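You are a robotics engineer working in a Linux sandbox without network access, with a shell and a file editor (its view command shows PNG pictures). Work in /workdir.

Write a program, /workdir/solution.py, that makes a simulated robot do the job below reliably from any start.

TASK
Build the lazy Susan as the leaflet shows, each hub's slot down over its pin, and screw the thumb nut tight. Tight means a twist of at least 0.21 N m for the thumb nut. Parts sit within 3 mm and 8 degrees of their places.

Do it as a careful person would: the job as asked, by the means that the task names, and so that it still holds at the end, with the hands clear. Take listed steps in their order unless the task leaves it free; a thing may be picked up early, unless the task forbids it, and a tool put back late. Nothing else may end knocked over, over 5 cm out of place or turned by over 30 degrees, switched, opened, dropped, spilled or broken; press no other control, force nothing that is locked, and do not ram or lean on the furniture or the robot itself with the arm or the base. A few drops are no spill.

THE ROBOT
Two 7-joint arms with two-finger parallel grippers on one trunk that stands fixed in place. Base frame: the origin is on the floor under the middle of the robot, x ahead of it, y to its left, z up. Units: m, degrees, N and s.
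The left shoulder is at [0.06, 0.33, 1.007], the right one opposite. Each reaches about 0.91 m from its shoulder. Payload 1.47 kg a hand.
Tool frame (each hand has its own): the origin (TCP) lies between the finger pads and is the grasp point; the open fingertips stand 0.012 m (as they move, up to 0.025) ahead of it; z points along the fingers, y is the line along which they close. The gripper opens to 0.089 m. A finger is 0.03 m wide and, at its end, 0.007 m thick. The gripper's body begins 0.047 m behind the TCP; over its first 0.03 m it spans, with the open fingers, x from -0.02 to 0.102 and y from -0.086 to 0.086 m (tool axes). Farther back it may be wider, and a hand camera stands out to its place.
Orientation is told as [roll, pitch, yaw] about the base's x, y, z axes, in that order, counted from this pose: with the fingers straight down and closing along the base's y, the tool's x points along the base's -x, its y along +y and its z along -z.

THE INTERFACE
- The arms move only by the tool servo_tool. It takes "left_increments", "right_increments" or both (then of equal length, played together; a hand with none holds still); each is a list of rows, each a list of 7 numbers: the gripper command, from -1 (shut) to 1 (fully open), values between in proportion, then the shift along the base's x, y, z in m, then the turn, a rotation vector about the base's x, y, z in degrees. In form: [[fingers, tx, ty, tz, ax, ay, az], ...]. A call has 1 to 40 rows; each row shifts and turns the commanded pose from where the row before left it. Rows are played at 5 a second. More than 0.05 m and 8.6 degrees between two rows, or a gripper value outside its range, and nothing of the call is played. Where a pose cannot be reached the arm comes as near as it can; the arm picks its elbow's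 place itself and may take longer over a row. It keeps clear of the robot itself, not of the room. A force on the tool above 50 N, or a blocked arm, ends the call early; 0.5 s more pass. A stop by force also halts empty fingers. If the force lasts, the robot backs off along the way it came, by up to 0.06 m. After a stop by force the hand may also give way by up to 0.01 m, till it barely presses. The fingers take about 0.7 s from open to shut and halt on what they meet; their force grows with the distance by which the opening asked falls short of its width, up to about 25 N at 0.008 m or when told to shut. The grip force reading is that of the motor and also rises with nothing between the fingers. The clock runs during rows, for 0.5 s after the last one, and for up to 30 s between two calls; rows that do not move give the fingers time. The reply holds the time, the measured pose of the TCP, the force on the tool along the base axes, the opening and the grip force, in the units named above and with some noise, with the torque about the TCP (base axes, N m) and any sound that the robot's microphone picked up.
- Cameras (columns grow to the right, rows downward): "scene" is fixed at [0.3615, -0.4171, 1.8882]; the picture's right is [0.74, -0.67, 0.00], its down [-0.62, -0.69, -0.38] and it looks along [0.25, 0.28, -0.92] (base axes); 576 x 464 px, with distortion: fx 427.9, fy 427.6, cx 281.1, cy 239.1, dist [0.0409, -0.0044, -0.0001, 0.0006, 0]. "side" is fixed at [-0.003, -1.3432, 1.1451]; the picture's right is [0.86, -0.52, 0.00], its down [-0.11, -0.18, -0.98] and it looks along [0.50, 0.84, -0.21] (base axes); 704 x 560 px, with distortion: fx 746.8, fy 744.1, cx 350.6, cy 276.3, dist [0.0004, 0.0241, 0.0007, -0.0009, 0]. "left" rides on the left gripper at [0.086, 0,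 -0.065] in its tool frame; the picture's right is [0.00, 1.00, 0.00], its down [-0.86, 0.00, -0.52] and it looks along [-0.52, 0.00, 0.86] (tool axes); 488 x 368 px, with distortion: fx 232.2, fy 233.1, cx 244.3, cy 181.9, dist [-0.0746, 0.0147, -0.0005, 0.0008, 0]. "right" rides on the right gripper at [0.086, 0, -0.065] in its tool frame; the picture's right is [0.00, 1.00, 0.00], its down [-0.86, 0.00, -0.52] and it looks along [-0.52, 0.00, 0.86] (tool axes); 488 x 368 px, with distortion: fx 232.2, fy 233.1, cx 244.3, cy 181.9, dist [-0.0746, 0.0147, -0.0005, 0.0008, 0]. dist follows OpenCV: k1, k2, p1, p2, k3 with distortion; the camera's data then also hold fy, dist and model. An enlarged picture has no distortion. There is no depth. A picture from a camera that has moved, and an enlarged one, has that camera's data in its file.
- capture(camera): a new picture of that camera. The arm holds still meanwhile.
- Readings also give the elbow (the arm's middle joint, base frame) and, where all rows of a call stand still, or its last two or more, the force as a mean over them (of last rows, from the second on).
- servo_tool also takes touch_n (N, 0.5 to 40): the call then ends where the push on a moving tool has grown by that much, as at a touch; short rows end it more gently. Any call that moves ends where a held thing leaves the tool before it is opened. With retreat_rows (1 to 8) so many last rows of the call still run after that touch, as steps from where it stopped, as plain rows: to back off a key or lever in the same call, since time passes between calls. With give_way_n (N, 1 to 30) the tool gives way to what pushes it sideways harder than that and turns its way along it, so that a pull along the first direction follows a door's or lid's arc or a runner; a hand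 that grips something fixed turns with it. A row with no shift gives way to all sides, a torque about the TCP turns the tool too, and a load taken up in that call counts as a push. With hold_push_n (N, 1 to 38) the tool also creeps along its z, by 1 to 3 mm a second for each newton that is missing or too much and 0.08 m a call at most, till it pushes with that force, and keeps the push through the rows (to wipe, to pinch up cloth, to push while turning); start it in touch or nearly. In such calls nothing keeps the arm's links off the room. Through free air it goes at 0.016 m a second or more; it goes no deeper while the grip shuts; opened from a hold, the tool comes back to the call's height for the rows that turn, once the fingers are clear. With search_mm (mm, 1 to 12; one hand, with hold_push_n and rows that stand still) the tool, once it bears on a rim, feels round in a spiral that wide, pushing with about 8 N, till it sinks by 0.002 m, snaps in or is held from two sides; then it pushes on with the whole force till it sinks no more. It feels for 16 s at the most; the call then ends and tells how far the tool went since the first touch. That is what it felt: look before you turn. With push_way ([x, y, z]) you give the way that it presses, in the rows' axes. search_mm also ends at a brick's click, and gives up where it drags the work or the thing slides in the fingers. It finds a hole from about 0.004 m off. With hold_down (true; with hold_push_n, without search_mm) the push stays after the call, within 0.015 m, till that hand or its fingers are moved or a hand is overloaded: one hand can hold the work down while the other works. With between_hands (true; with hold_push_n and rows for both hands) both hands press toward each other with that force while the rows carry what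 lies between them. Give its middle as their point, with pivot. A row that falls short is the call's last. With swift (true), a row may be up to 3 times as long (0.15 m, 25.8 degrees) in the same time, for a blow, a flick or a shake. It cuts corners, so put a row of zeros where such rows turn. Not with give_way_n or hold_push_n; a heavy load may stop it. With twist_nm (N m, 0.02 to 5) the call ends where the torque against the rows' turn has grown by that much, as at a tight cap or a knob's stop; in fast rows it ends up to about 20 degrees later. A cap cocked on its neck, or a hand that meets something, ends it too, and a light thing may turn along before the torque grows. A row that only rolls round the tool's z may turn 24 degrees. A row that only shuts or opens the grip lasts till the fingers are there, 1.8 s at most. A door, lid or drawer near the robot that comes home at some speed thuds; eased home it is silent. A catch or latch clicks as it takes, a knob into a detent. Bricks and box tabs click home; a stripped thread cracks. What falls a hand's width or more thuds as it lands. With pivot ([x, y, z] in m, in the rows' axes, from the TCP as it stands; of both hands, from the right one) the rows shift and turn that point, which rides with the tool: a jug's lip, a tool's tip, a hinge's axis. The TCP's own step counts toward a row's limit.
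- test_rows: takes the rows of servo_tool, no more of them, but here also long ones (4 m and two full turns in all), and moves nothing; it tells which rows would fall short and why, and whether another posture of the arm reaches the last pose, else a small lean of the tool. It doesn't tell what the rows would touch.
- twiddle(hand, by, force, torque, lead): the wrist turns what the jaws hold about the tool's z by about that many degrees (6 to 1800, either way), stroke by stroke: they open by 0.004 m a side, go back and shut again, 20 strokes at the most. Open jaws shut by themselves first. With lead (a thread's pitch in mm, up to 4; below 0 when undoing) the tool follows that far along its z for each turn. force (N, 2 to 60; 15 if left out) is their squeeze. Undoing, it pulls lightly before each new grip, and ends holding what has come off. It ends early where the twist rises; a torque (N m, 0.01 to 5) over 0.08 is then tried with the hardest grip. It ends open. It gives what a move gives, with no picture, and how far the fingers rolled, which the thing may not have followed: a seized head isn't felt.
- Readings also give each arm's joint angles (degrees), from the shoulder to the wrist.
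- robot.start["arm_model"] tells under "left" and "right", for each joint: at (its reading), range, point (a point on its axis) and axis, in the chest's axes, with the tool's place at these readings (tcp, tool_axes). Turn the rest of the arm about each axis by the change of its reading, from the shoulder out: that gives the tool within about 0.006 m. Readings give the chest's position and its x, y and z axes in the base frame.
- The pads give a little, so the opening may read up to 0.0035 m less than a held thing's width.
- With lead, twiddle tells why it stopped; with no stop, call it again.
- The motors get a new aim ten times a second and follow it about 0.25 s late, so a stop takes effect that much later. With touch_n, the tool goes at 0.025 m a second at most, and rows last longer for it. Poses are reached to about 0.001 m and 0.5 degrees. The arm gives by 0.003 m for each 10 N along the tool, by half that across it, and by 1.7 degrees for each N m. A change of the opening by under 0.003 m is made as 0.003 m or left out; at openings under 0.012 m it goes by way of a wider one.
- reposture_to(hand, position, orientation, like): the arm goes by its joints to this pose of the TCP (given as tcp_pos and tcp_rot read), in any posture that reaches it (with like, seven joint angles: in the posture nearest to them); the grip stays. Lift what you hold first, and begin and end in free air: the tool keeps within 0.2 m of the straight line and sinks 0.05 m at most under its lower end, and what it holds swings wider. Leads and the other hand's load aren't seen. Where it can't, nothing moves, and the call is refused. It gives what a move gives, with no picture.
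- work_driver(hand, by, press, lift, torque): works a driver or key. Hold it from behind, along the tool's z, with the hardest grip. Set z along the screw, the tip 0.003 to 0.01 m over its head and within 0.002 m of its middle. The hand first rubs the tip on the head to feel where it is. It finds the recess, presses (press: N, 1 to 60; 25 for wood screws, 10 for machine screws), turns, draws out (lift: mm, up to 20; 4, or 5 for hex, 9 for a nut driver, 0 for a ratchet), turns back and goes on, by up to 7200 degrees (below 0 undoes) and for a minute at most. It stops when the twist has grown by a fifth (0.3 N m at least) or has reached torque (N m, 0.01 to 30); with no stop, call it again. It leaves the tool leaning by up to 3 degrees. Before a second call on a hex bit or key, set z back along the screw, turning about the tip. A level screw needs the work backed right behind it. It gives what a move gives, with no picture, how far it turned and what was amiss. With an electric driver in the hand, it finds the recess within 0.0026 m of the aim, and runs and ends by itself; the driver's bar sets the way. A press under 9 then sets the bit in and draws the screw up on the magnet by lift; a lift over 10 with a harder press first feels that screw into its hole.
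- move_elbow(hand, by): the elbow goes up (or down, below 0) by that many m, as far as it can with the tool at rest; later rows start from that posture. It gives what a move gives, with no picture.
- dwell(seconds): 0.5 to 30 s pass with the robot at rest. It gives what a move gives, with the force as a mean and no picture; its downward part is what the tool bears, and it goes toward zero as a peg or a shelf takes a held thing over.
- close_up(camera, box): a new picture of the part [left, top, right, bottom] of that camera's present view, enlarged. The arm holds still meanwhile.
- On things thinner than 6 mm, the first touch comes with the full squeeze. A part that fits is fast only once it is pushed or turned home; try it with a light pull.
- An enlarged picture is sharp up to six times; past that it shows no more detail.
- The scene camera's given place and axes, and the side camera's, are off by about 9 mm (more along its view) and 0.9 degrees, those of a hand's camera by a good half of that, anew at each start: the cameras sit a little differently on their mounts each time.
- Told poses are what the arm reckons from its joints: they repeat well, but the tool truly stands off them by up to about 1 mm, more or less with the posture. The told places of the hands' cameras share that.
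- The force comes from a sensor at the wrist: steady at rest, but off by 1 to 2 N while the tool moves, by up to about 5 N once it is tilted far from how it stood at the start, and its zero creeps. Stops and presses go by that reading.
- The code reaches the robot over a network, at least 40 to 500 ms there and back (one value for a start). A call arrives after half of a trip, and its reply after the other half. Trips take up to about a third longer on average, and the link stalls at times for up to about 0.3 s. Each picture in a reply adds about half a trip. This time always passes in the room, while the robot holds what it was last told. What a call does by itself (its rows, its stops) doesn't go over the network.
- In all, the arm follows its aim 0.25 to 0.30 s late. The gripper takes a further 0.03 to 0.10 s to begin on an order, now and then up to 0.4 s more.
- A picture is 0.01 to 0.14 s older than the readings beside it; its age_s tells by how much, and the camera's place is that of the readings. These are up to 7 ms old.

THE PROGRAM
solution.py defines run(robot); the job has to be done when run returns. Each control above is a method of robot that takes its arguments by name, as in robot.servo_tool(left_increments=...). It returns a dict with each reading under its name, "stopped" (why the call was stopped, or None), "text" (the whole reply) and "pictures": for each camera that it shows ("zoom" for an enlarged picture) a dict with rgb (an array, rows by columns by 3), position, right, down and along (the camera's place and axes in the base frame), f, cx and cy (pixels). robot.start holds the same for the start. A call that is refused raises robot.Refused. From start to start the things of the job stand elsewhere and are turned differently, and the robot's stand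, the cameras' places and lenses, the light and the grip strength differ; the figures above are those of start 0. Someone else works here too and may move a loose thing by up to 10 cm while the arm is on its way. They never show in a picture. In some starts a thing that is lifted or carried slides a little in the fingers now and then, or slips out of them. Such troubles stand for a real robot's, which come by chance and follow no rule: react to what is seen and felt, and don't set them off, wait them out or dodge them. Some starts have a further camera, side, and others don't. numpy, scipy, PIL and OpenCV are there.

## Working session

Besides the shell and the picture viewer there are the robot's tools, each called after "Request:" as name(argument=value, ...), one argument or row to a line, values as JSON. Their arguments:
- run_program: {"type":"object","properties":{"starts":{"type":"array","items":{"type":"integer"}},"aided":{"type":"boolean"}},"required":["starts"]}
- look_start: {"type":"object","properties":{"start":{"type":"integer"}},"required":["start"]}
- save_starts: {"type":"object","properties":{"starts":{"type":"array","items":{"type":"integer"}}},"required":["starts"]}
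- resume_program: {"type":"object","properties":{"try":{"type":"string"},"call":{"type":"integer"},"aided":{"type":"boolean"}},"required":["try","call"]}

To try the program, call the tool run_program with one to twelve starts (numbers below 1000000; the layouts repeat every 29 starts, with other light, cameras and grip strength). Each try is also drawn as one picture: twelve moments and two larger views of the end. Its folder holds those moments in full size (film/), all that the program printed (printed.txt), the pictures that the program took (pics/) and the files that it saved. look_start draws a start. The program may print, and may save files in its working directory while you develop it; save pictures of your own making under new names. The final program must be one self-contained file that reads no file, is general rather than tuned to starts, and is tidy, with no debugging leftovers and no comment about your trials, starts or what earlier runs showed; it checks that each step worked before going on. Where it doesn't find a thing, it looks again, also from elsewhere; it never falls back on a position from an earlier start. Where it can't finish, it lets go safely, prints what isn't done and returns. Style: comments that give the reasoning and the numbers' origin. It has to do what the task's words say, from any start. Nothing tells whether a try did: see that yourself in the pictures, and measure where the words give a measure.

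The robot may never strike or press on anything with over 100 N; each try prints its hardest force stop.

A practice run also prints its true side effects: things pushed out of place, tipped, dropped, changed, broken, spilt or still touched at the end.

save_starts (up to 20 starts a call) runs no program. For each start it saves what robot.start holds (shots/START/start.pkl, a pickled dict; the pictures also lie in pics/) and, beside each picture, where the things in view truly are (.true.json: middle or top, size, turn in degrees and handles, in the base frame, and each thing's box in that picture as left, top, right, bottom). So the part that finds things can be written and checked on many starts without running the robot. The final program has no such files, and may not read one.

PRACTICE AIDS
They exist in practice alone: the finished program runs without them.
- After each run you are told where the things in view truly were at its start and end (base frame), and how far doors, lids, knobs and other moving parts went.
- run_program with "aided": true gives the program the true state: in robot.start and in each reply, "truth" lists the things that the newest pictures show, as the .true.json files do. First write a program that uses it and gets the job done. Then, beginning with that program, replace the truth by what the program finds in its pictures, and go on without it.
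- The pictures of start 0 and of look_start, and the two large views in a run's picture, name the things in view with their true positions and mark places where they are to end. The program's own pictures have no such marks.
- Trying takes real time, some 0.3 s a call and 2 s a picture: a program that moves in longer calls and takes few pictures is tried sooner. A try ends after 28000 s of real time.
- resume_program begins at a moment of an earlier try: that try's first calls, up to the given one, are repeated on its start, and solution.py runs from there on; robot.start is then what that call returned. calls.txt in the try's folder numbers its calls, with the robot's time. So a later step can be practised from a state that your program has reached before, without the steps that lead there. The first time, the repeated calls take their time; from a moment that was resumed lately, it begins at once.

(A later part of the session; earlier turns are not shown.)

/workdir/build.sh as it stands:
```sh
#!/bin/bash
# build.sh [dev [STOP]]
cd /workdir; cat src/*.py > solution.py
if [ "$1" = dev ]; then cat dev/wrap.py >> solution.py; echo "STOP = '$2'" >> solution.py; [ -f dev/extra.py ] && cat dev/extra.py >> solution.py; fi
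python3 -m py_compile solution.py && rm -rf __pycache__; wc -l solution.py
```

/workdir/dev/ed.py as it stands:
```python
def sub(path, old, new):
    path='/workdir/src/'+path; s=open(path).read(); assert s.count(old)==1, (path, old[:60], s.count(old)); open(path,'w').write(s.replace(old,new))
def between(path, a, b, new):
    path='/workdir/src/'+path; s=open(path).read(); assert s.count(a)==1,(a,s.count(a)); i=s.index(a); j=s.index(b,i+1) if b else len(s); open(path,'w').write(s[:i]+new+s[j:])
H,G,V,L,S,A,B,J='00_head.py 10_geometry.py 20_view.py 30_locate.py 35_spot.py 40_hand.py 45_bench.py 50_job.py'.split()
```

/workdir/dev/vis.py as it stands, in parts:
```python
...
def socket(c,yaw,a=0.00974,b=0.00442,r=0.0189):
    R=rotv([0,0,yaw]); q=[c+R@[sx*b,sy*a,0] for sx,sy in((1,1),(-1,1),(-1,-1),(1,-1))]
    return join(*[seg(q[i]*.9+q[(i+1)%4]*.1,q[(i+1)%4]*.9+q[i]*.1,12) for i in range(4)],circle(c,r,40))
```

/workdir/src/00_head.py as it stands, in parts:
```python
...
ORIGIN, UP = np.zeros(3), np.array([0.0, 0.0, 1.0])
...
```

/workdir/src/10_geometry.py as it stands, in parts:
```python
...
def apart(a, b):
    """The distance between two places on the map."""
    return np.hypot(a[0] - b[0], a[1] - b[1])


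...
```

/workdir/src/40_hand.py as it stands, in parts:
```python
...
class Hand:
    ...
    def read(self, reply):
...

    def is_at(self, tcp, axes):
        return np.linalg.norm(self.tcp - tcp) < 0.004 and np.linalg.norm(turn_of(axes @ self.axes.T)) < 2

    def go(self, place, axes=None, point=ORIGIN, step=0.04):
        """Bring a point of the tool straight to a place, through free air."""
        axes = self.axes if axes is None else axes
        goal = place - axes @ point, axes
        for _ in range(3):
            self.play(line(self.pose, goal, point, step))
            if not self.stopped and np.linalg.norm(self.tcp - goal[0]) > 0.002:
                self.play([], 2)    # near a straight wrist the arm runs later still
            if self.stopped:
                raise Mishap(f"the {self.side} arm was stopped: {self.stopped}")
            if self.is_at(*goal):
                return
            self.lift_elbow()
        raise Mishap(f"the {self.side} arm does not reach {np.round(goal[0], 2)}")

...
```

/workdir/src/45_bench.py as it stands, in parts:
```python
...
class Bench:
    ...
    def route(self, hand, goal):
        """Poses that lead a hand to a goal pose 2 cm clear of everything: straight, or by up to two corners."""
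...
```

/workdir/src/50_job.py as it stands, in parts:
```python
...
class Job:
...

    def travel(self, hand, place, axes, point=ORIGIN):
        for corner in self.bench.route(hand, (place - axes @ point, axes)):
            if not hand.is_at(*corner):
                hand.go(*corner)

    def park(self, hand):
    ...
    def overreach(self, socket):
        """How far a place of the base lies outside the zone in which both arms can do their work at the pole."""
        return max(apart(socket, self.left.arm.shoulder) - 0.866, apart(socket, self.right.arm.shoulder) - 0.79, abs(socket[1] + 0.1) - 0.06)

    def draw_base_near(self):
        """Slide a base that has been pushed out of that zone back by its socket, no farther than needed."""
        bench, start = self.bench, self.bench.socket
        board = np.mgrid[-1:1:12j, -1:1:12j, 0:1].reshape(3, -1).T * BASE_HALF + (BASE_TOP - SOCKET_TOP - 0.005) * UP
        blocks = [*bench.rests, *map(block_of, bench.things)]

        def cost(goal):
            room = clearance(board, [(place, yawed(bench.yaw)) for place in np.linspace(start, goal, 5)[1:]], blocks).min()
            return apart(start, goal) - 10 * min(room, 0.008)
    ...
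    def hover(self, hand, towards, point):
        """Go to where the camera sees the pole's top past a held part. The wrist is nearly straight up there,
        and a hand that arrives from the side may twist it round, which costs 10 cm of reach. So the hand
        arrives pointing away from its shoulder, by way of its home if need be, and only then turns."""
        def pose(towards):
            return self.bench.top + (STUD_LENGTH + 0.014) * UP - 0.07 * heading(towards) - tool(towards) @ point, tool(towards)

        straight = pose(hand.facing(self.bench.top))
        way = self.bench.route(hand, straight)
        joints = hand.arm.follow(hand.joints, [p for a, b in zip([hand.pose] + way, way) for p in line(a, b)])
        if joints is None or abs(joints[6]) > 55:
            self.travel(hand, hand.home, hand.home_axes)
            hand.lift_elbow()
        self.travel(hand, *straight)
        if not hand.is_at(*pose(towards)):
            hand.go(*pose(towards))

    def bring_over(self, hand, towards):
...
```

```bash
cd /workdir/dev && python3 - <<'E'
from ed import *
sub(A,'''    def is_at(self, tcp, axes):
        return np.linalg.norm(self.tcp - tcp) < 0.004 and''','''    def is_at(self, tcp, axes, within=0.004):
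        return np.linalg.norm(self.tcp - tcp) < within and''')
sub(A,'def go(self, place, axes=None, point=ORIGIN, step=0.04):','def go(self, place, axes=None, point=ORIGIN, step=0.04, within=0.004):')
sub(A,'            if self.is_at(*goal):','            if self.is_at(*goal, within):')
sub(J,'''    def travel(self, hand, place, axes, point=ORIGIN):
        for corner in self.bench.route(hand, (place - axes @ point, axes)):
            if not hand.is_at(*corner):
                hand.go(*corner)
''','''    def travel(self, hand, place, axes, point=ORIGIN, within=0.004):
        for corner in self.bench.route(hand, (place - axes @ point, axes)):
            if not hand.is_at(*corner):
                hand.go(*corner, within=within)
''')
sub(J,'''        self.travel(hand, *straight)
        if not hand.is_at(*pose(towards)):
            hand.go(*pose(towards))
''','''        # With the upper arm nearly upright as well, the tool wanders by a centimetre, which does no harm here.
        self.travel(hand, *straight, within=0.015)
        if not hand.is_at(*pose(towards), within=0.015):
            hand.go(*pose(towards), within=0.015)
''')
sub(J,'''        return max(apart(socket, self.left.arm.shoulder) - 0.866, apart(socket, self.right.arm.shoulder) - 0.79, abs(socket[1] + 0.1) - 0.06)
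''','''        left, right = (apart(socket, hand.arm.shoulder) for hand in self.hands)
        return max(left - 0.866, right - 0.79, 0.68 - right, abs(socket[1] + 0.1) - 0.06)
''')
import re
s=open('/workdir/src/'+J).read().replace('draw_base_near','slide_base_back'); open('/workdir/src/'+J,'w').write(s)
E
cd .. && ./build.sh dev ""
```

```text
2138 solution.py
```

Request:
run_program(
  starts=[99,103,101,102,104,105,106,107,108,109,110,111],
  aided=true,
)

```text
start 99: the program ran to its end; ended at 1027 s after 521 calls; force stops 0; side effects: none; picture: runs/045_start99/film.png
truly, at the start (base frame, m): carousel base middle [0.72, -0.076, 0.761], turned -90.0 degrees; carousel pole middle [0.573, -0.131, 0.759], turned -1.0 degrees; shelf pin middle [0.711, 0.067, 0.757], turned -94.0 degrees; shelf hub middle [0.596, 0.137, 0.751], turned -84.0 degrees; bearing ring middle [0.579, 0.211, 0.744], turned -86.0 degrees; carousel shelf middle [0.766, 0.242, 0.755], turned -89.0 degrees; shelf collar middle [0.59, 0.278, 0.747], turned -115.0 degrees; shelf pin middle [0.635, -0.232, 0.757], turned -78.0 degrees; shelf hub middle [0.664, -0.333, 0.751], turned -91.0 degrees; bearing ring middle [0.584, -0.383, 0.744], turned -103.0 degrees; carousel shelf middle [0.876, -0.391, 0.755], turned -67.0 degrees; shelf collar middle [0.615, -0.469, 0.747], turned -81.0 degrees; pivot plate middle [0.573, 0.366, 0.746], turned -85.0 degrees; thumb nut middle [0.575, -0.528, 0.747], turned -71.0 degrees; pole rest middle [0.574, -0.131, 0.749], turned -91.0 degrees; pin rest middle [0.635, -0.231, 0.748], turned -78.0 degrees
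truly, at the end (base frame, m): carousel base middle [0.72, -0.076, 0.761], turned -90.0 degrees; carousel pole middle [0.72, -0.075, 0.892], turned 87.0 degrees; shelf pin middle [0.719, -0.076, 0.801], turned -93.0 degrees; shelf hub middle [0.72, -0.075, 0.807], turned -93.0 degrees; bearing ring middle [0.72, -0.076, 0.822], turned -107.0 degrees; carousel shelf middle [0.721, -0.076, 0.841], turned -116.0 degrees; shelf collar middle [0.72, -0.076, 0.863], turned -142.0 degrees; shelf pin middle [0.722, -0.075, 0.916], turned -94.0 degrees; shelf hub middle [0.72, -0.076, 0.922], turned -94.0 degrees; bearing ring middle [0.72, -0.076, 0.937], turned -80.0 degrees; carousel shelf middle [0.72, -0.075, 0.956], turned -53.0 degrees; shelf collar middle [0.72, -0.075, 0.978], turned -49.0 degrees; pivot plate middle [0.72, -0.075, 1.013], turned -123.0 degrees; thumb nut middle [0.72, -0.075, 1.026], turned -31.0 degrees; pin rest middle [0.635, -0.231, 0.748], turned -78.0 degrees; pin rest middle [0.711, 0.068, 0.748], turned -94.0 degrees
[66 t143] fit the lower pin: the pin slipped out of the fingers
[518 t1015] The thumb nut took 0.31 N m.
[518 t1015] The lazy Susan is built.
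calls 521 time 1027 cpu 117

start 103: the program ran to its end; ended at 1011 s after 497 calls; force stops 0; side effects: none; picture: runs/045_start103/film.png
truly, at the start (base frame, m): carousel base middle [0.724, -0.109, 0.761], turned -88.0 degrees; carousel pole middle [0.571, -0.102, 0.759], turned 4.0 degrees; shelf pin middle [0.697, 0.04, 0.757], turned -90.0 degrees; shelf hub middle [0.575, 0.112, 0.751], turned -75.0 degrees; bearing ring middle [0.583, 0.192, 0.744], turned -65.0 degrees; carousel shelf middle [0.755, 0.225, 0.755], turned -90.0 degrees; shelf collar middle [0.558, 0.269, 0.747], turned -86.0 degrees; shelf pin middle [0.638, -0.278, 0.757], turned -80.0 degrees; shelf hub middle [0.636, -0.408, 0.751], turned -77.0 degrees; bearing ring middle [0.555, -0.363, 0.744], turned -101.0 degrees; carousel shelf middle [0.851, -0.395, 0.755], turned -102.0 degrees; shelf collar middle [0.548, -0.463, 0.747], turned -97.0 degrees; pivot plate middle [0.699, 0.418, 0.746], turned -123.0 degrees; thumb nut middle [0.608, -0.524, 0.747], turned -65.0 degrees; pole rest middle [0.572, -0.101, 0.749], turned -86.0 degrees; pin rest middle [0.638, -0.277, 0.748], turned -80.0 degrees
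truly, at the end (base frame, m): carousel base middle [0.724, -0.108, 0.761], turned -88.0 degrees; carousel pole middle [0.724, -0.108, 0.892], turned 89.0 degrees; shelf pin middle [0.724, -0.109, 0.801], turned -91.0 degrees; shelf hub middle [0.725, -0.108, 0.807], turned -92.0 degrees; bearing ring middle [0.724, -0.109, 0.937], turned -85.0 degrees; carousel shelf middle [0.724, -0.109, 0.956], turned -116.0 degrees; shelf collar middle [0.724, -0.109, 0.978], turned -113.0 degrees; shelf pin middle [0.724, -0.108, 0.916], turned -91.0 degrees; shelf hub middle [0.724, -0.109, 0.922], turned -91.0 degrees; bearing ring middle [0.724, -0.108, 0.822], turned -81.0 degrees; carousel shelf middle [0.724, -0.109, 0.841], turned -81.0 degrees; shelf collar middle [0.724, -0.109, 0.863], turned -65.0 degrees; pivot plate middle [0.724, -0.108, 1.013], turned -169.0 degrees; thumb nut middle [0.724, -0.108, 1.026], turned -29.0 degrees; pin rest middle [0.638, -0.278, 0.748], turned -80.0 degrees; pin rest middle [0.697, 0.041, 0.748], turned -90.0 degrees
[494 t1002] The thumb nut took 0.31 N m.
[494 t1002] The lazy Susan is built.
calls 497 time 1011 cpu 100

start 101: the program ran to its end; ended at 1039 s after 517 calls; force stops 0; side effects: none; picture: runs/045_start101/film.png
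truly, at the start (base frame, m): carousel base middle [0.753, -0.083, 0.761], turned -92.0 degrees; carousel pole middle [0.553, -0.128, 0.759], turned 1.0 degrees; shelf pin middle [0.658, 0.071, 0.757], turned -87.0 degrees; shelf hub middle [0.574, 0.06, 0.751], turned -67.0 degrees; bearing ring middle [0.566, 0.143, 0.744], turned -79.0 degrees; carousel shelf middle [0.755, 0.239, 0.755], turned -91.0 degrees; shelf collar middle [0.558, 0.212, 0.747], turned -97.0 degrees; shelf pin middle [0.647, -0.247, 0.757], turned -110.0 degrees; shelf hub middle [0.58, -0.335, 0.751], turned -112.0 degrees; bearing ring middle [0.645, -0.332, 0.744], turned -88.0 degrees; carousel shelf middle [0.835, -0.362, 0.755], turned -86.0 degrees; shelf collar middle [0.572, -0.422, 0.747], turned -103.0 degrees; pivot plate middle [0.565, 0.355, 0.746], turned -110.0 degrees; thumb nut middle [0.617, -0.598, 0.747], turned -80.0 degrees; pole rest middle [0.554, -0.127, 0.749], turned -89.0 degrees; pin rest middle [0.647, -0.247, 0.748], turned -110.0 degrees
truly, at the end (base frame, m): carousel base middle [0.753, -0.083, 0.761], turned -92.0 degrees; carousel pole middle [0.753, -0.083, 0.892], turned 85.0 degrees; shelf pin middle [0.753, -0.083, 0.801], turned -96.0 degrees; shelf hub middle [0.753, -0.083, 0.807], turned -96.0 degrees; bearing ring middle [0.753, -0.083, 0.937], turned -91.0 degrees; carousel shelf middle [0.754, -0.083, 0.956], turned -115.0 degrees; shelf collar middle [0.753, -0.082, 0.863], turned -119.0 degrees; shelf pin middle [0.754, -0.083, 0.916], turned -94.0 degrees; shelf hub middle [0.753, -0.083, 0.922], turned -95.0 degrees; bearing ring middle [0.753, -0.083, 0.822], turned -71.0 degrees; carousel shelf middle [0.753, -0.082, 0.841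], turned -67.0 degrees; shelf collar middle [0.753, -0.083, 0.978], turned -70.0 degrees; pivot plate middle [0.753, -0.082, 1.013], turned -155.0 degrees; thumb nut middle [0.753, -0.083, 1.026], turned -36.0 degrees; pin rest middle [0.647, -0.247, 0.748], turned -108.0 degrees; pin rest middle [0.658, 0.07, 0.748], turned -87.0 degrees
[516 t1035] The thumb nut took 0.41 N m.
[516 t1035] The lazy Susan is built.
calls 517 time 1039 cpu 104

start 102: the program ran to its end; ended at 1184 s after 526 calls; force stops 0; side effects: none; picture: runs/045_start102/film.png
truly, at the start (base frame, m): carousel base middle [0.765, -0.097, 0.761], turned -99.0 degrees; carousel pole middle [0.56, -0.106, 0.759], turned -3.0 degrees; shelf pin middle [0.637, 0.06, 0.757], turned -86.0 degrees; shelf hub middle [0.575, 0.131, 0.751], turned -62.0 degrees; bearing ring middle [0.57, 0.21, 0.744], turned -88.0 degrees; carousel shelf middle [0.761, 0.248, 0.755], turned -90.0 degrees; shelf collar middle [0.551, 0.27, 0.747], turned -94.0 degrees; shelf pin middle [0.652, -0.255, 0.757], turned -89.0 degrees; shelf hub middle [0.608, -0.339, 0.751], turned -83.0 degrees; bearing ring middle [0.665, -0.488, 0.744], turned -96.0 degrees; carousel shelf middle [0.855, -0.398, 0.755], turned -99.0 degrees; shelf collar middle [0.554, -0.415, 0.747], turned -70.0 degrees; pivot plate middle [0.581, 0.337, 0.746], turned -93.0 degrees; thumb nut middle [0.637, -0.427, 0.747], turned -79.0 degrees; pole rest middle [0.561, -0.105, 0.749], turned -93.0 degrees; pin rest middle [0.637, 0.06, 0.748], turned -86.0 degrees
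truly, at the end (base frame, m): carousel base middle [0.765, -0.097, 0.761], turned -99.0 degrees; carousel pole middle [0.765, -0.097, 0.892], turned 78.0 degrees; shelf pin middle [0.763, -0.097, 0.916], turned -102.0 degrees; shelf hub middle [0.764, -0.097, 0.922], turned -102.0 degrees; bearing ring middle [0.765, -0.097, 0.822], turned -99.0 degrees; carousel shelf middle [0.764, -0.097, 0.956], turned -107.0 degrees; shelf collar middle [0.764, -0.096, 0.978], turned -123.0 degrees; shelf pin middle [0.766, -0.097, 0.801], turned -102.0 degrees; shelf hub middle [0.765, -0.097, 0.807], turned -101.0 degrees; bearing ring middle [0.764, -0.097, 0.937], turned -63.0 degrees; carousel shelf middle [0.765, -0.096, 0.841], turned -78.0 degrees; shelf collar middle [0.765, -0.096, 0.863], turned -39.0 degrees; pivot plate middle [0.764, -0.096, 1.013], turned -132.0 degrees; thumb nut middle [0.765, -0.097, 1.026], turned -54.0 degrees; pin rest middle [0.652, -0.255, 0.748], turned -89.0 degrees; pin rest middle [0.636, 0.06, 0.748], turned -86.0 degrees
[524 t1178] The thumb nut took 0.27 N m.
[524 t1178] The lazy Susan is built.
calls 526 time 1184 cpu 102

start 104: the program ran to its end; ended at 1117 s after 532 calls; force stops 0; side effects: none; picture: runs/045_start104/film.png
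truly, at the start (base frame, m): carousel base middle [0.774, -0.105, 0.761], turned -97.0 degrees; carousel pole middle [0.572, -0.128, 0.759], turned -8.0 degrees; shelf pin middle [0.659, 0.058, 0.757], turned -98.0 degrees; shelf hub middle [0.562, 0.099, 0.751], turned -89.0 degrees; bearing ring middle [0.549, 0.165, 0.744], turned -87.0 degrees; carousel shelf middle [0.759, 0.232, 0.755], turned -93.0 degrees; shelf collar middle [0.55, 0.27, 0.747], turned -74.0 degrees; shelf pin middle [0.654, -0.276, 0.757], turned -83.0 degrees; shelf hub middle [0.572, -0.329, 0.751], turned -91.0 degrees; bearing ring middle [0.554, -0.399, 0.744], turned -92.0 degrees; carousel shelf middle [0.821, -0.441, 0.755], turned -92.0 degrees; shelf collar middle [0.549, -0.47, 0.747], turned -105.0 degrees; pivot plate middle [0.559, 0.378, 0.746], turned -81.0 degrees; thumb nut middle [0.646, -0.449, 0.747], turned -87.0 degrees; pole rest middle [0.573, -0.127, 0.749], turned -98.0 degrees; pin rest middle [0.659, 0.058, 0.748], turned -98.0 degrees
truly, at the end (base frame, m): carousel base middle [0.774, -0.105, 0.761], turned -97.0 degrees; carousel pole middle [0.774, -0.105, 0.892], turned 81.0 degrees; shelf pin middle [0.773, -0.105, 0.801], turned -100.0 degrees; shelf hub middle [0.774, -0.105, 0.807], turned -100.0 degrees; bearing ring middle [0.774, -0.105, 0.822], turned -103.0 degrees; carousel shelf middle [0.774, -0.106, 0.841], turned -119.0 degrees; shelf collar middle [0.774, -0.106, 0.978], turned -99.0 degrees; shelf pin middle [0.774, -0.105, 0.916], turned -99.0 degrees; shelf hub middle [0.775, -0.105, 0.922], turned -99.0 degrees; bearing ring middle [0.774, -0.106, 0.937], turned -67.0 degrees; carousel shelf middle [0.774, -0.105, 0.956],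 turned -66.0 degrees; shelf collar middle [0.774, -0.106, 0.863], turned -75.0 degrees; pivot plate middle [0.774, -0.104, 1.013], turned -126.0 degrees; thumb nut middle [0.774, -0.105, 1.026], turned -59.0 degrees; pin rest middle [0.654, -0.275, 0.748], turned -83.0 degrees; pin rest middle [0.659, 0.058, 0.748], turned -98.0 degrees
[531 t1113] The thumb nut took 0.39 N m.
[531 t1113] The lazy Susan is built.
calls 532 time 1117 cpu 102

start 105: the program ran to its end; ended at 1349 s after 546 calls; force stops 0; side effects: none; picture: runs/045_start105/film.png
truly, at the start (base frame, m): carousel base middle [0.782, -0.096, 0.761], turned -81.0 degrees; carousel pole middle [0.564, -0.07, 0.759], turned 0.0 degrees; shelf pin middle [0.716, 0.077, 0.757], turned -99.0 degrees; shelf hub middle [0.588, 0.128, 0.751], turned -91.0 degrees; bearing ring middle [0.585, 0.213, 0.744], turned -81.0 degrees; carousel shelf middle [0.77, 0.243, 0.755], turned -89.0 degrees; shelf collar middle [0.566, 0.276, 0.747], turned -90.0 degrees; shelf pin middle [0.641, -0.312, 0.757], turned -81.0 degrees; shelf hub middle [0.57, -0.31, 0.751], turned -110.0 degrees; bearing ring middle [0.573, -0.396, 0.744], turned -91.0 degrees; carousel shelf middle [0.849, -0.436, 0.755], turned -95.0 degrees; shelf collar middle [0.67, -0.397, 0.747], turned -113.0 degrees; pivot plate middle [0.586, 0.338, 0.746], turned -94.0 degrees; thumb nut middle [0.584, -0.54, 0.747], turned -115.0 degrees; pole rest middle [0.565, -0.069, 0.749], turned -90.0 degrees; pin rest middle [0.641, -0.311, 0.748], turned -81.0 degrees
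truly, at the end (base frame, m): carousel base middle [0.783, -0.096, 0.761], turned -81.0 degrees; carousel pole middle [0.783, -0.096, 0.892], turned 97.0 degrees; shelf pin middle [0.781, -0.096, 0.801], turned -84.0 degrees; shelf hub middle [0.783, -0.096, 0.922], turned -83.0 degrees; bearing ring middle [0.782, -0.096, 0.822], turned -97.0 degrees; carousel shelf middle [0.783, -0.096, 0.841], turned -115.0 degrees; shelf collar middle [0.782, -0.096, 0.978], turned -140.0 degrees; shelf pin middle [0.786, -0.096, 0.916], turned -82.0 degrees; shelf hub middle [0.782, -0.096, 0.807], turned -83.0 degrees; bearing ring middle [0.782, -0.096, 0.937], turned -67.0 degrees; carousel shelf middle [0.782, -0.096, 0.956], turned -69.0 degrees; shelf collar middle [0.783, -0.096, 0.863], turned -88.0 degrees; pivot plate middle [0.782, -0.095, 1.013], turned -123.0 degrees; thumb nut middle [0.783, -0.096, 1.026], turned -130.0 degrees; pin rest middle [0.641, -0.311, 0.748], turned -81.0 degrees; pin rest middle [0.716, 0.078, 0.748], turned -99.0 degrees
[545 t1345] The thumb nut took 0.32 N m.
[545 t1345] The lazy Susan is built.
calls 546 time 1349 cpu 105

start 106: the program ran to its end; ended at 1230 s after 568 calls; force stops 0; side effects: none; picture: runs/045_start106/film.png
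truly, at the start (base frame, m): carousel base middle [0.789, -0.094, 0.761], turned -88.0 degrees; carousel pole middle [0.557, -0.14, 0.759], turned -1.0 degrees; shelf pin middle [0.627, 0.079, 0.757], turned -59.0 degrees; shelf hub middle [0.556, 0.139, 0.751], turned -94.0 degrees; bearing ring middle [0.561, 0.207, 0.744], turned -81.0 degrees; carousel shelf middle [0.764, 0.253, 0.755], turned -89.0 degrees; shelf collar middle [0.596, 0.264, 0.747], turned -83.0 degrees; shelf pin middle [0.673, -0.262, 0.757], turned -78.0 degrees; shelf hub middle [0.653, -0.334, 0.751], turned -107.0 degrees; bearing ring middle [0.559, -0.401, 0.744], turned -72.0 degrees; carousel shelf middle [0.857, -0.455, 0.755], turned -75.0 degrees; shelf collar middle [0.588, -0.464, 0.747], turned -90.0 degrees; pivot plate middle [0.589, 0.331, 0.746], turned -95.0 degrees; thumb nut middle [0.642, -0.484, 0.747], turned -60.0 degrees; pole rest middle [0.558, -0.14, 0.749], turned -91.0 degrees; pin rest middle [0.673, -0.262, 0.748], turned -78.0 degrees
truly, at the end (base frame, m): carousel base middle [0.789, -0.094, 0.761], turned -88.0 degrees; carousel pole middle [0.789, -0.094, 0.892], turned 90.0 degrees; shelf pin middle [0.79, -0.094, 0.916], turned -91.0 degrees; shelf hub middle [0.79, -0.094, 0.922], turned -91.0 degrees; bearing ring middle [0.789, -0.094, 0.822], turned -100.0 degrees; carousel shelf middle [0.79, -0.094, 0.841], turned -115.0 degrees; shelf collar middle [0.789, -0.094, 0.863], turned -124.0 degrees; shelf pin middle [0.789, -0.094, 0.801], turned -90.0 degrees; shelf hub middle [0.789, -0.094, 0.807], turned -91.0 degrees; bearing ring middle [0.789, -0.094, 0.937], turned -47.0 degrees; carousel shelf middle [0.789, -0.094, 0.956], turned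 -49.0 degrees; shelf collar middle [0.789, -0.095, 0.978], turned -59.0 degrees; pivot plate middle [0.789, -0.093, 1.013], turned -120.0 degrees; thumb nut middle [0.789, -0.094, 1.026], turned -31.0 degrees; pin rest middle [0.673, -0.262, 0.748], turned -78.0 degrees; pin rest middle [0.628, 0.078, 0.748], turned -59.0 degrees
[567 t1226] The thumb nut took 0.40 N m.
[567 t1226] The lazy Susan is built.
calls 568 time 1230 cpu 105

start 107: the program ran to its end; ended at 1114 s after 545 calls; force stops 0; side effects: none; picture: runs/045_start107/film.png
truly, at the start (base frame, m): carousel base middle [0.772, -0.109, 0.761], turned -94.0 degrees; carousel pole middle [0.55, -0.118, 0.759], turned 1.0 degrees; shelf pin middle [0.674, 0.071, 0.757], turned -67.0 degrees; shelf hub middle [0.561, 0.1, 0.751], turned -100.0 degrees; bearing ring middle [0.582, 0.169, 0.744], turned -77.0 degrees; carousel shelf middle [0.756, 0.26, 0.755], turned -91.0 degrees; shelf collar middle [0.575, 0.296, 0.747], turned -106.0 degrees; shelf pin middle [0.672, -0.269, 0.757], turned -85.0 degrees; shelf hub middle [0.573, -0.304, 0.751], turned -101.0 degrees; bearing ring middle [0.566, -0.375, 0.744], turned -99.0 degrees; carousel shelf middle [0.77, -0.442, 0.755], turned -90.0 degrees; shelf collar middle [0.566, -0.488, 0.747], turned -99.0 degrees; pivot plate middle [0.573, 0.365, 0.746], turned -85.0 degrees; thumb nut middle [0.586, -0.585, 0.747], turned -109.0 degrees; pole rest middle [0.551, -0.118, 0.749], turned -89.0 degrees; pin rest middle [0.672, -0.268, 0.748], turned -85.0 degrees
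truly, at the end (base frame, m): carousel base middle [0.772, -0.109, 0.761], turned -94.0 degrees; carousel pole middle [0.772, -0.109, 0.892], turned 83.0 degrees; shelf pin middle [0.772, -0.109, 0.916], turned -97.0 degrees; shelf hub middle [0.773, -0.109, 0.922], turned -97.0 degrees; bearing ring middle [0.773, -0.109, 0.937], turned -97.0 degrees; carousel shelf middle [0.772, -0.109, 0.956], turned -116.0 degrees; shelf collar middle [0.772, -0.109, 0.978], turned -138.0 degrees; shelf pin middle [0.772, -0.108, 0.801], turned -98.0 degrees; shelf hub middle [0.773, -0.109, 0.807], turned -97.0 degrees; bearing ring middle [0.772, -0.109, 0.822], turned -79.0 degrees; carousel shelf middle [0.773, -0.109, 0.841], turned -67.0 degrees; shelf collar middle [0.773, -0.109, 0.863], turned -67.0 degrees; pivot plate middle [0.772, -0.108, 1.013], turned -127.0 degrees; thumb nut middle [0.772, -0.109, 1.026], turned -64.0 degrees; pin rest middle [0.672, -0.269, 0.748], turned -85.0 degrees; pin rest middle [0.674, 0.071, 0.748], turned -67.0 degrees
[100 t202] fit the lower hub: the hub is not where it was seen
[107 t215] fit the lower hub: the hub is not where it was seen
[544 t1110] The thumb nut took 0.38 N m.
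[544 t1110] The lazy Susan is built.
calls 545 time 1114 cpu 110

start 108: the program ran to its end; ended at 1107 s after 547 calls; force stops 0; side effects: none; picture: runs/045_start108/film.png
truly, at the start (base frame, m): carousel base middle [0.802, -0.106, 0.761], turned -88.0 degrees; carousel pole middle [0.588, -0.111, 0.759], turned 0.0 degrees; shelf pin middle [0.638, 0.067, 0.757], turned -112.0 degrees; shelf hub middle [0.57, 0.081, 0.751], turned -83.0 degrees; bearing ring middle [0.579, 0.21, 0.744], turned -99.0 degrees; carousel shelf middle [0.767, 0.254, 0.755], turned -83.0 degrees; shelf collar middle [0.57, 0.289, 0.747], turned -110.0 degrees; shelf pin middle [0.758, -0.281, 0.757], turned -73.0 degrees; shelf hub middle [0.577, -0.334, 0.751], turned -96.0 degrees; bearing ring middle [0.663, -0.276, 0.744], turned -97.0 degrees; carousel shelf middle [0.763, -0.468, 0.755], turned -87.0 degrees; shelf collar middle [0.582, -0.494, 0.747], turned -102.0 degrees; pivot plate middle [0.563, 0.385, 0.746], turned -81.0 degrees; thumb nut middle [0.568, -0.577, 0.747], turned -91.0 degrees; pole rest middle [0.589, -0.111, 0.749], turned -90.0 degrees; pin rest middle [0.638, 0.067, 0.748], turned -112.0 degrees
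truly, at the end (base frame, m): carousel base middle [0.802, -0.106, 0.761], turned -88.0 degrees; carousel pole middle [0.802, -0.106, 0.892], turned 90.0 degrees; shelf pin middle [0.802, -0.106, 0.916], turned -90.0 degrees; shelf hub middle [0.803, -0.106, 0.807], turned -92.0 degrees; bearing ring middle [0.802, -0.107, 0.937], turned -120.0 degrees; carousel shelf middle [0.802, -0.105, 0.841], turned -110.0 degrees; shelf collar middle [0.802, -0.106, 0.978], turned -136.0 degrees; shelf pin middle [0.801, -0.106, 0.801], turned -91.0 degrees; shelf hub middle [0.802, -0.106, 0.922], turned -91.0 degrees; bearing ring middle [0.803, -0.106, 0.822], turned -88.0 degrees; carousel shelf middle [0.802, -0.106, 0.956], turned -60.0 degrees; shelf collar middle [0.802, -0.105, 0.863], turned -69.0 degrees; pivot plate middle [0.802, -0.105, 1.013], turned -120.0 degrees; thumb nut middle [0.802, -0.106, 1.026], turned -53.0 degrees; pin rest middle [0.758, -0.281, 0.748], turned -73.0 degrees; pin rest middle [0.638, 0.066, 0.748], turned -112.0 degrees
[545 t1102] The thumb nut took 0.39 N m.
[545 t1102] The lazy Susan is built.
calls 547 time 1107 cpu 106

start 109: the program ran to its end; ended at 1143 s after 526 calls; force stops 0; side effects: none; picture: runs/045_start109/film.png
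truly, at the start (base frame, m): carousel base middle [0.753, -0.102, 0.761], turned -94.0 degrees; carousel pole middle [0.552, -0.081, 0.759], turned 3.0 degrees; shelf pin middle [0.644, 0.071, 0.757], turned -79.0 degrees; shelf hub middle [0.567, 0.108, 0.751], turned -84.0 degrees; bearing ring middle [0.574, 0.205, 0.744], turned -78.0 degrees; carousel shelf middle [0.774, 0.253, 0.755], turned -97.0 degrees; shelf collar middle [0.555, 0.267, 0.747], turned -82.0 degrees; shelf pin middle [0.627, -0.3, 0.757], turned -101.0 degrees; shelf hub middle [0.661, -0.408, 0.751], turned -69.0 degrees; bearing ring middle [0.576, -0.365, 0.744], turned -74.0 degrees; carousel shelf middle [0.868, -0.446, 0.755], turned -107.0 degrees; shelf collar middle [0.566, -0.46, 0.747], turned -86.0 degrees; pivot plate middle [0.581, 0.362, 0.746], turned -101.0 degrees; thumb nut middle [0.644, -0.486, 0.747], turned -60.0 degrees; pole rest middle [0.553, -0.081, 0.749], turned -87.0 degrees; pin rest middle [0.627, -0.3, 0.748], turned -101.0 degrees
truly, at the end (base frame, m): carousel base middle [0.753, -0.102, 0.761], turned -94.0 degrees; carousel pole middle [0.753, -0.102, 0.892], turned 83.0 degrees; shelf pin middle [0.753, -0.101, 0.801], turned -97.0 degrees; shelf hub middle [0.753, -0.101, 0.807], turned -97.0 degrees; bearing ring middle [0.753, -0.102, 0.937], turned -88.0 degrees; carousel shelf middle [0.753, -0.102, 0.841], turned -114.0 degrees; shelf collar middle [0.753, -0.101, 0.978], turned -112.0 degrees; shelf pin middle [0.75, -0.101, 0.916], turned -97.0 degrees; shelf hub middle [0.753, -0.102, 0.922], turned -97.0 degrees; bearing ring middle [0.753, -0.102, 0.822], turned -55.0 degrees; carousel shelf middle [0.753, -0.101, 0.956], turned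 -89.0 degrees; shelf collar middle [0.753, -0.102, 0.863], turned -60.0 degrees; pivot plate middle [0.753, -0.101, 1.013], turned -131.0 degrees; thumb nut middle [0.753, -0.102, 1.026], turned -32.0 degrees; pin rest middle [0.627, -0.3, 0.748], turned -101.0 degrees; pin rest middle [0.644, 0.071, 0.748], turned -79.0 degrees
[523 t1132] The thumb nut took 0.39 N m.
[523 t1132] The lazy Susan is built.
calls 526 time 1143 cpu 104

start 110: the program ran to its end; ended at 1062 s after 542 calls; force stops 0; side effects: none; picture: runs/045_start110/film.png
truly, at the start (base frame, m): carousel base middle [0.728, -0.105, 0.761], turned -85.0 degrees; carousel pole middle [0.565, -0.06, 0.759], turned -4.0 degrees; shelf pin middle [0.739, 0.071, 0.757], turned -93.0 degrees; shelf hub middle [0.572, 0.134, 0.751], turned -97.0 degrees; bearing ring middle [0.558, 0.205, 0.744], turned -88.0 degrees; carousel shelf middle [0.754, 0.232, 0.755], turned -90.0 degrees; shelf collar middle [0.563, 0.288, 0.747], turned -53.0 degrees; shelf pin middle [0.693, -0.268, 0.757], turned -86.0 degrees; shelf hub middle [0.572, -0.335, 0.751], turned -103.0 degrees; bearing ring middle [0.549, -0.407, 0.744], turned -86.0 degrees; carousel shelf middle [0.75, -0.433, 0.755], turned -90.0 degrees; shelf collar middle [0.575, -0.472, 0.747], turned -109.0 degrees; pivot plate middle [0.57, 0.387, 0.746], turned -76.0 degrees; thumb nut middle [0.607, -0.602, 0.747], turned -104.0 degrees; pin rest middle [0.693, -0.267, 0.748], turned -86.0 degrees; pole rest middle [0.566, -0.06, 0.749], turned -94.0 degrees
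truly, at the end (base frame, m): carousel base middle [0.729, -0.103, 0.761], turned -90.0 degrees; carousel pole middle [0.729, -0.103, 0.892], turned 87.0 degrees; shelf pin middle [0.729, -0.103, 0.916], turned -94.0 degrees; shelf hub middle [0.729, -0.103, 0.922], turned -95.0 degrees; bearing ring middle [0.729, -0.103, 0.937], turned -116.0 degrees; carousel shelf middle [0.729, -0.102, 0.956], turned -123.0 degrees; shelf collar middle [0.729, -0.103, 0.978], turned -94.0 degrees; shelf pin middle [0.731, -0.103, 0.801], turned -95.0 degrees; shelf hub middle [0.73, -0.102, 0.807], turned -95.0 degrees; bearing ring middle [0.729, -0.102, 0.822], turned -67.0 degrees; carousel shelf middle [0.729, -0.102, 0.841], turned -72.0 degrees; shelf collar middle [0.729, -0.102, 0.863], turned -84.0 degrees; pivot plate middle [0.729, -0.102, 1.013], turned -123.0 degrees; thumb nut middle [0.729, -0.103, 1.026], turned -66.0 degrees; pin rest middle [0.693, -0.267, 0.748], turned -86.0 degrees; pin rest middle [0.739, 0.071, 0.748], turned -92.0 degrees
[539 t1051] The thumb nut took 0.29 N m.
[539 t1051] The lazy Susan is built.
calls 542 time 1062 cpu 104

start 111: the program ran to its end; ended at 1057 s after 530 calls; force stops 0; side effects: none; picture: runs/045_start111/film.png
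truly, at the start (base frame, m): carousel base middle [0.766, -0.099, 0.761], turned -104.0 degrees; carousel pole middle [0.571, -0.126, 0.759], turned -6.0 degrees; shelf pin middle [0.663, 0.069, 0.757], turned -101.0 degrees; shelf hub middle [0.563, 0.124, 0.751], turned -101.0 degrees; bearing ring middle [0.585, 0.195, 0.744], turned -90.0 degrees; carousel shelf middle [0.76, 0.237, 0.755], turned -90.0 degrees; shelf collar middle [0.565, 0.306, 0.747], turned -66.0 degrees; shelf pin middle [0.645, -0.295, 0.757], turned -67.0 degrees; shelf hub middle [0.563, -0.308, 0.751], turned -115.0 degrees; bearing ring middle [0.615, -0.402, 0.744], turned -58.0 degrees; carousel shelf middle [0.818, -0.428, 0.755], turned -88.0 degrees; shelf collar middle [0.582, -0.523, 0.747], turned -66.0 degrees; pivot plate middle [0.575, 0.383, 0.746], turned -106.0 degrees; thumb nut middle [0.703, -0.612, 0.747], turned -57.0 degrees; pole rest middle [0.572, -0.126, 0.749], turned -96.0 degrees; pin rest middle [0.663, 0.069, 0.748], turned -101.0 degrees
truly, at the end (base frame, m): carousel base middle [0.766, -0.099, 0.761], turned -104.0 degrees; carousel pole middle [0.766, -0.099, 0.892], turned 74.0 degrees; shelf pin middle [0.767, -0.099, 0.801], turned -106.0 degrees; shelf hub middle [0.766, -0.099, 0.922], turned -105.0 degrees; bearing ring middle [0.766, -0.099, 0.937], turned -107.0 degrees; carousel shelf middle [0.766, -0.099, 0.841], turned -116.0 degrees; shelf collar middle [0.766, -0.098, 0.863], turned -97.0 degrees; shelf pin middle [0.766, -0.099, 0.916], turned -104.0 degrees; shelf hub middle [0.765, -0.099, 0.807], turned -105.0 degrees; bearing ring middle [0.765, -0.099, 0.822], turned -34.0 degrees; carousel shelf middle [0.765, -0.098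, 0.956], turned -59.0 degrees; shelf collar middle [0.765, -0.099, 0.978], turned -29.0 degrees; pivot plate middle [0.765, -0.098, 1.013], turned -136.0 degrees; thumb nut middle [0.766, -0.099, 1.026], turned -20.0 degrees; pin rest middle [0.644, -0.294, 0.748], turned -67.0 degrees; pin rest middle [0.663, 0.069, 0.748], turned -101.0 degrees
[528 t1052] The thumb nut took 0.35 N m.
[528 t1052] The lazy Susan is built.
calls 530 time 1057 cpu 103
```

```bash
cd /workdir && for r in 105 109; do echo "--- $r"; awk '/== fit the upper pin/{p=1} /== fit the upper ring/{p=0} p' runs/045_start$r/log.txt | grep -E "zoom|in_hole|touch|==|over" | tail -22 | cut -c1-230; done
```

```text
--- 105
208 t499 serv r 8 [ 0.6242 -0.314   0.7772] az9 F [0.1, 0.3, 0.4] M -0.03 o 0.0173 [-14  45  11 136 -11 -59  -9] touch 
214 zoom r pin[0.733, -0.104, 0.918]y-81t90 pole[0.783, -0.096, 0.892]y99t0
215 zoom l pole[0.783, -0.096, 0.892]y99t0 pin[0.734, -0.104, 0.918]y-81t90
218 zoom r pin[0.746, -0.102, 0.916]y-80t91 pole[0.783, -0.096, 0.892]y99t0
219 zoom l pole[0.783, -0.096, 0.892]y99t0 pin[0.746, -0.102, 0.916]y-80t91
222 t526 serv r 10 [ 0.7457 -0.1012  0.937 ] az9 F [-1.2, 0.0, 2.4] M 0.0 o 0.006 [ 27  35   0 105  41 -25 -29] touch 
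228 zoom r pin[0.757, -0.1, 0.914]y-79t98 pole[0.783, -0.096, 0.892]y99t0
229 zoom l pin[0.757, -0.1, 0.914]y-79t98 pole[0.783, -0.096, 0.892]y99t0
  ~ locate_pin_in_hole (V228 V229)  -> ([ 0.7828 -0.0964  0.9168] [ 0.7568 -0.1003  0.9144] R[-5.9 83.   6.7] 0.704)
236 t555 serv r 16 [ 0.7443 -0.1029  0.924 ] az10 F [-0.3, 0.4, 0.4] M -0.05 o 0.006 [ 25  36   2 106  36 -27 -26] touch 
240 zoom l pin[0.783, -0.096, 0.917]y-80t90 pole[0.783, -0.096, 0.892]y99t0
  ~ locate_pin_in_hole (V240)  -> ([ 0.7831 -0.0964  0.9164] [ 0.7837 -0.0962  0.916 ] R[-7.7 89.8  7.7] 0.970)
== fit the upper hub
245 zoom l hub[0.588, 0.128, 0.751]y-91t0 collar[0.566, 0.276, 0.747]y-90t0
247 zoom l hub[0.588, 0.128, 0.751]y-91t0 collar[0.566, 0.276, 0.747]y-90t0
249 t583 serv l 9 [0.5791 0.1347 0.7688] az-35 F [0.4, 1.8, -1.1] M -0.22 o 0.06 [ 14  47  -4 135 -25 -63   3] touch 
254 zoom l hub[0.719, -0.067, 1.052]y-81t0 pin[0.783, -0.096, 0.917]y-80t90
255 zoom l hub[0.719, -0.067, 1.052]y-81t0 pin[0.783, -0.096, 0.917]y-80t90
258 t603 serv l 18 [ 0.7735 -0.0916  1.0162] az-24 F [0.0, 1.8, -1.7] M -0.2 o 0.0437 [ 37  45 -11  75 -14   1  23] touch 
259 t608 serv l 18 [ 0.7734 -0.0919  0.9403] az-25 F [-0.2, 2.1, 2.3] M -0.23 o 0.0437 [ 40  52 -16  77 -12  -8  26] touch 
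263 t616 serv l 6 [ 0.7699 -0.0901  0.9589] az-24 F [0.9, 1.6, -0.6] M -0.22 o 0.0237 [ 40  49 -15  78 -13  -6  25] touch ['stopped in row 5 (left hand): the force on the tool changed by as much as was asked; the commanded pose no
  ~ over hub 0.2
--- 109
231 zoom r pin[0.715, -0.099, 0.916]y-95t90 pole[0.754, -0.102, 0.892]y86t0
232 zoom l pin[0.715, -0.099, 0.916]y-95t90 pole[0.754, -0.102, 0.892]y86t0
235 t482 serv r 10 [ 0.7079 -0.0975  0.9382] az-5 F [-2.2, -0.2, 0.7] M -0.02 o 0.006 [ 38  38  -2  97  78 -36 -52] touch ['stopped in row 8 (right hand): the force on the tool changed by as much as was asked; the commanded pose n
237 zoom r pin[0.715, -0.099, 0.916]y-94t90 pole[0.754, -0.102, 0.892]y86t0
238 zoom l pin[0.715, -0.099, 0.916]y-94t90 pole[0.754, -0.102, 0.892]y86t0
240 t489 serv r 10 [ 0.7131 -0.0989  0.9379] az-5 F [-0.6, -0.1, 0.0] M -0.05 o 0.006 [ 38  39  -2  96  79 -36 -53] touch 
246 zoom r pin[0.731, -0.1, 0.915]y-94t95 pole[0.754, -0.102, 0.892]y86t0
247 zoom l pin[0.731, -0.1, 0.915]y-94t95 pole[0.754, -0.102, 0.892]y86t0
  ~ locate_pin_in_hole (V246 V247)  -> ([ 0.753  -0.1018  0.917 ] [ 0.7302 -0.1001  0.9152] R[ 3.2 84.1 -3.5] 0.857)
252 t512 serv r 14 [ 0.7128 -0.099   0.9244] az-5 F [-0.7, -0.1, -0.2] M -0.04 o 0.006 [ 39  40  -3  96  79 -34 -51] touch 
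256 zoom l pin[0.753, -0.102, 0.917]y-94t90 pole[0.754, -0.102, 0.892]y86t0
  ~ locate_pin_in_hole (V256)  -> ([ 0.7537 -0.1025  0.9177] [ 0.7533 -0.1026  0.9173] R[ 3.9 90.1 -3.9] 0.969)
== fit the upper hub
261 zoom r hub[0.661, -0.408, 0.751]y-69t0 nut[0.644, -0.486, 0.747]y-60t0
263 zoom r hub[0.661, -0.408, 0.751]y-69t0 nut[0.644, -0.486, 0.747]y-60t0
265 t536 serv r 9 [ 0.6507 -0.4123  0.7697] az26 F [-0.2, -0.3, 0.0] M -0.03 o 0.0601 [-26  54  -4 111 -64 -55  18] touch 
270 zoom r hub[0.685, -0.103, 1.053]y-95t0 pin[0.753, -0.102, 0.917]y-94t90
271 zoom r hub[0.685, -0.103, 1.053]y-95t0 pin[0.753, -0.102, 0.917]y-94t90
274 t555 serv r 18 [ 0.7415 -0.1012  1.0161] az-0 F [0.0, -0.2, -0.2] M -0.05 o 0.0436 [ 30  24 -15  98 -83  11  96] touch 
275 t560 serv r 18 [ 0.7421 -0.1012  0.941 ] az-0 F [-0.7, -0.7, 3.4] M -0.01 o 0.0436 [  32   31  -17   96 -106   11  122] touch 
279 t567 serv r 6 [ 0.7389 -0.102   0.9584] az-0 F [-0.7, -0.5, 1.1] M -0.02 o 0.0237 [  32   28  -17   97 -100   10  116] touch ['stopped in row 5 (right hand): the force on the tool changed by as much as was asked; the commanded
  ~ over hub -0.3
```

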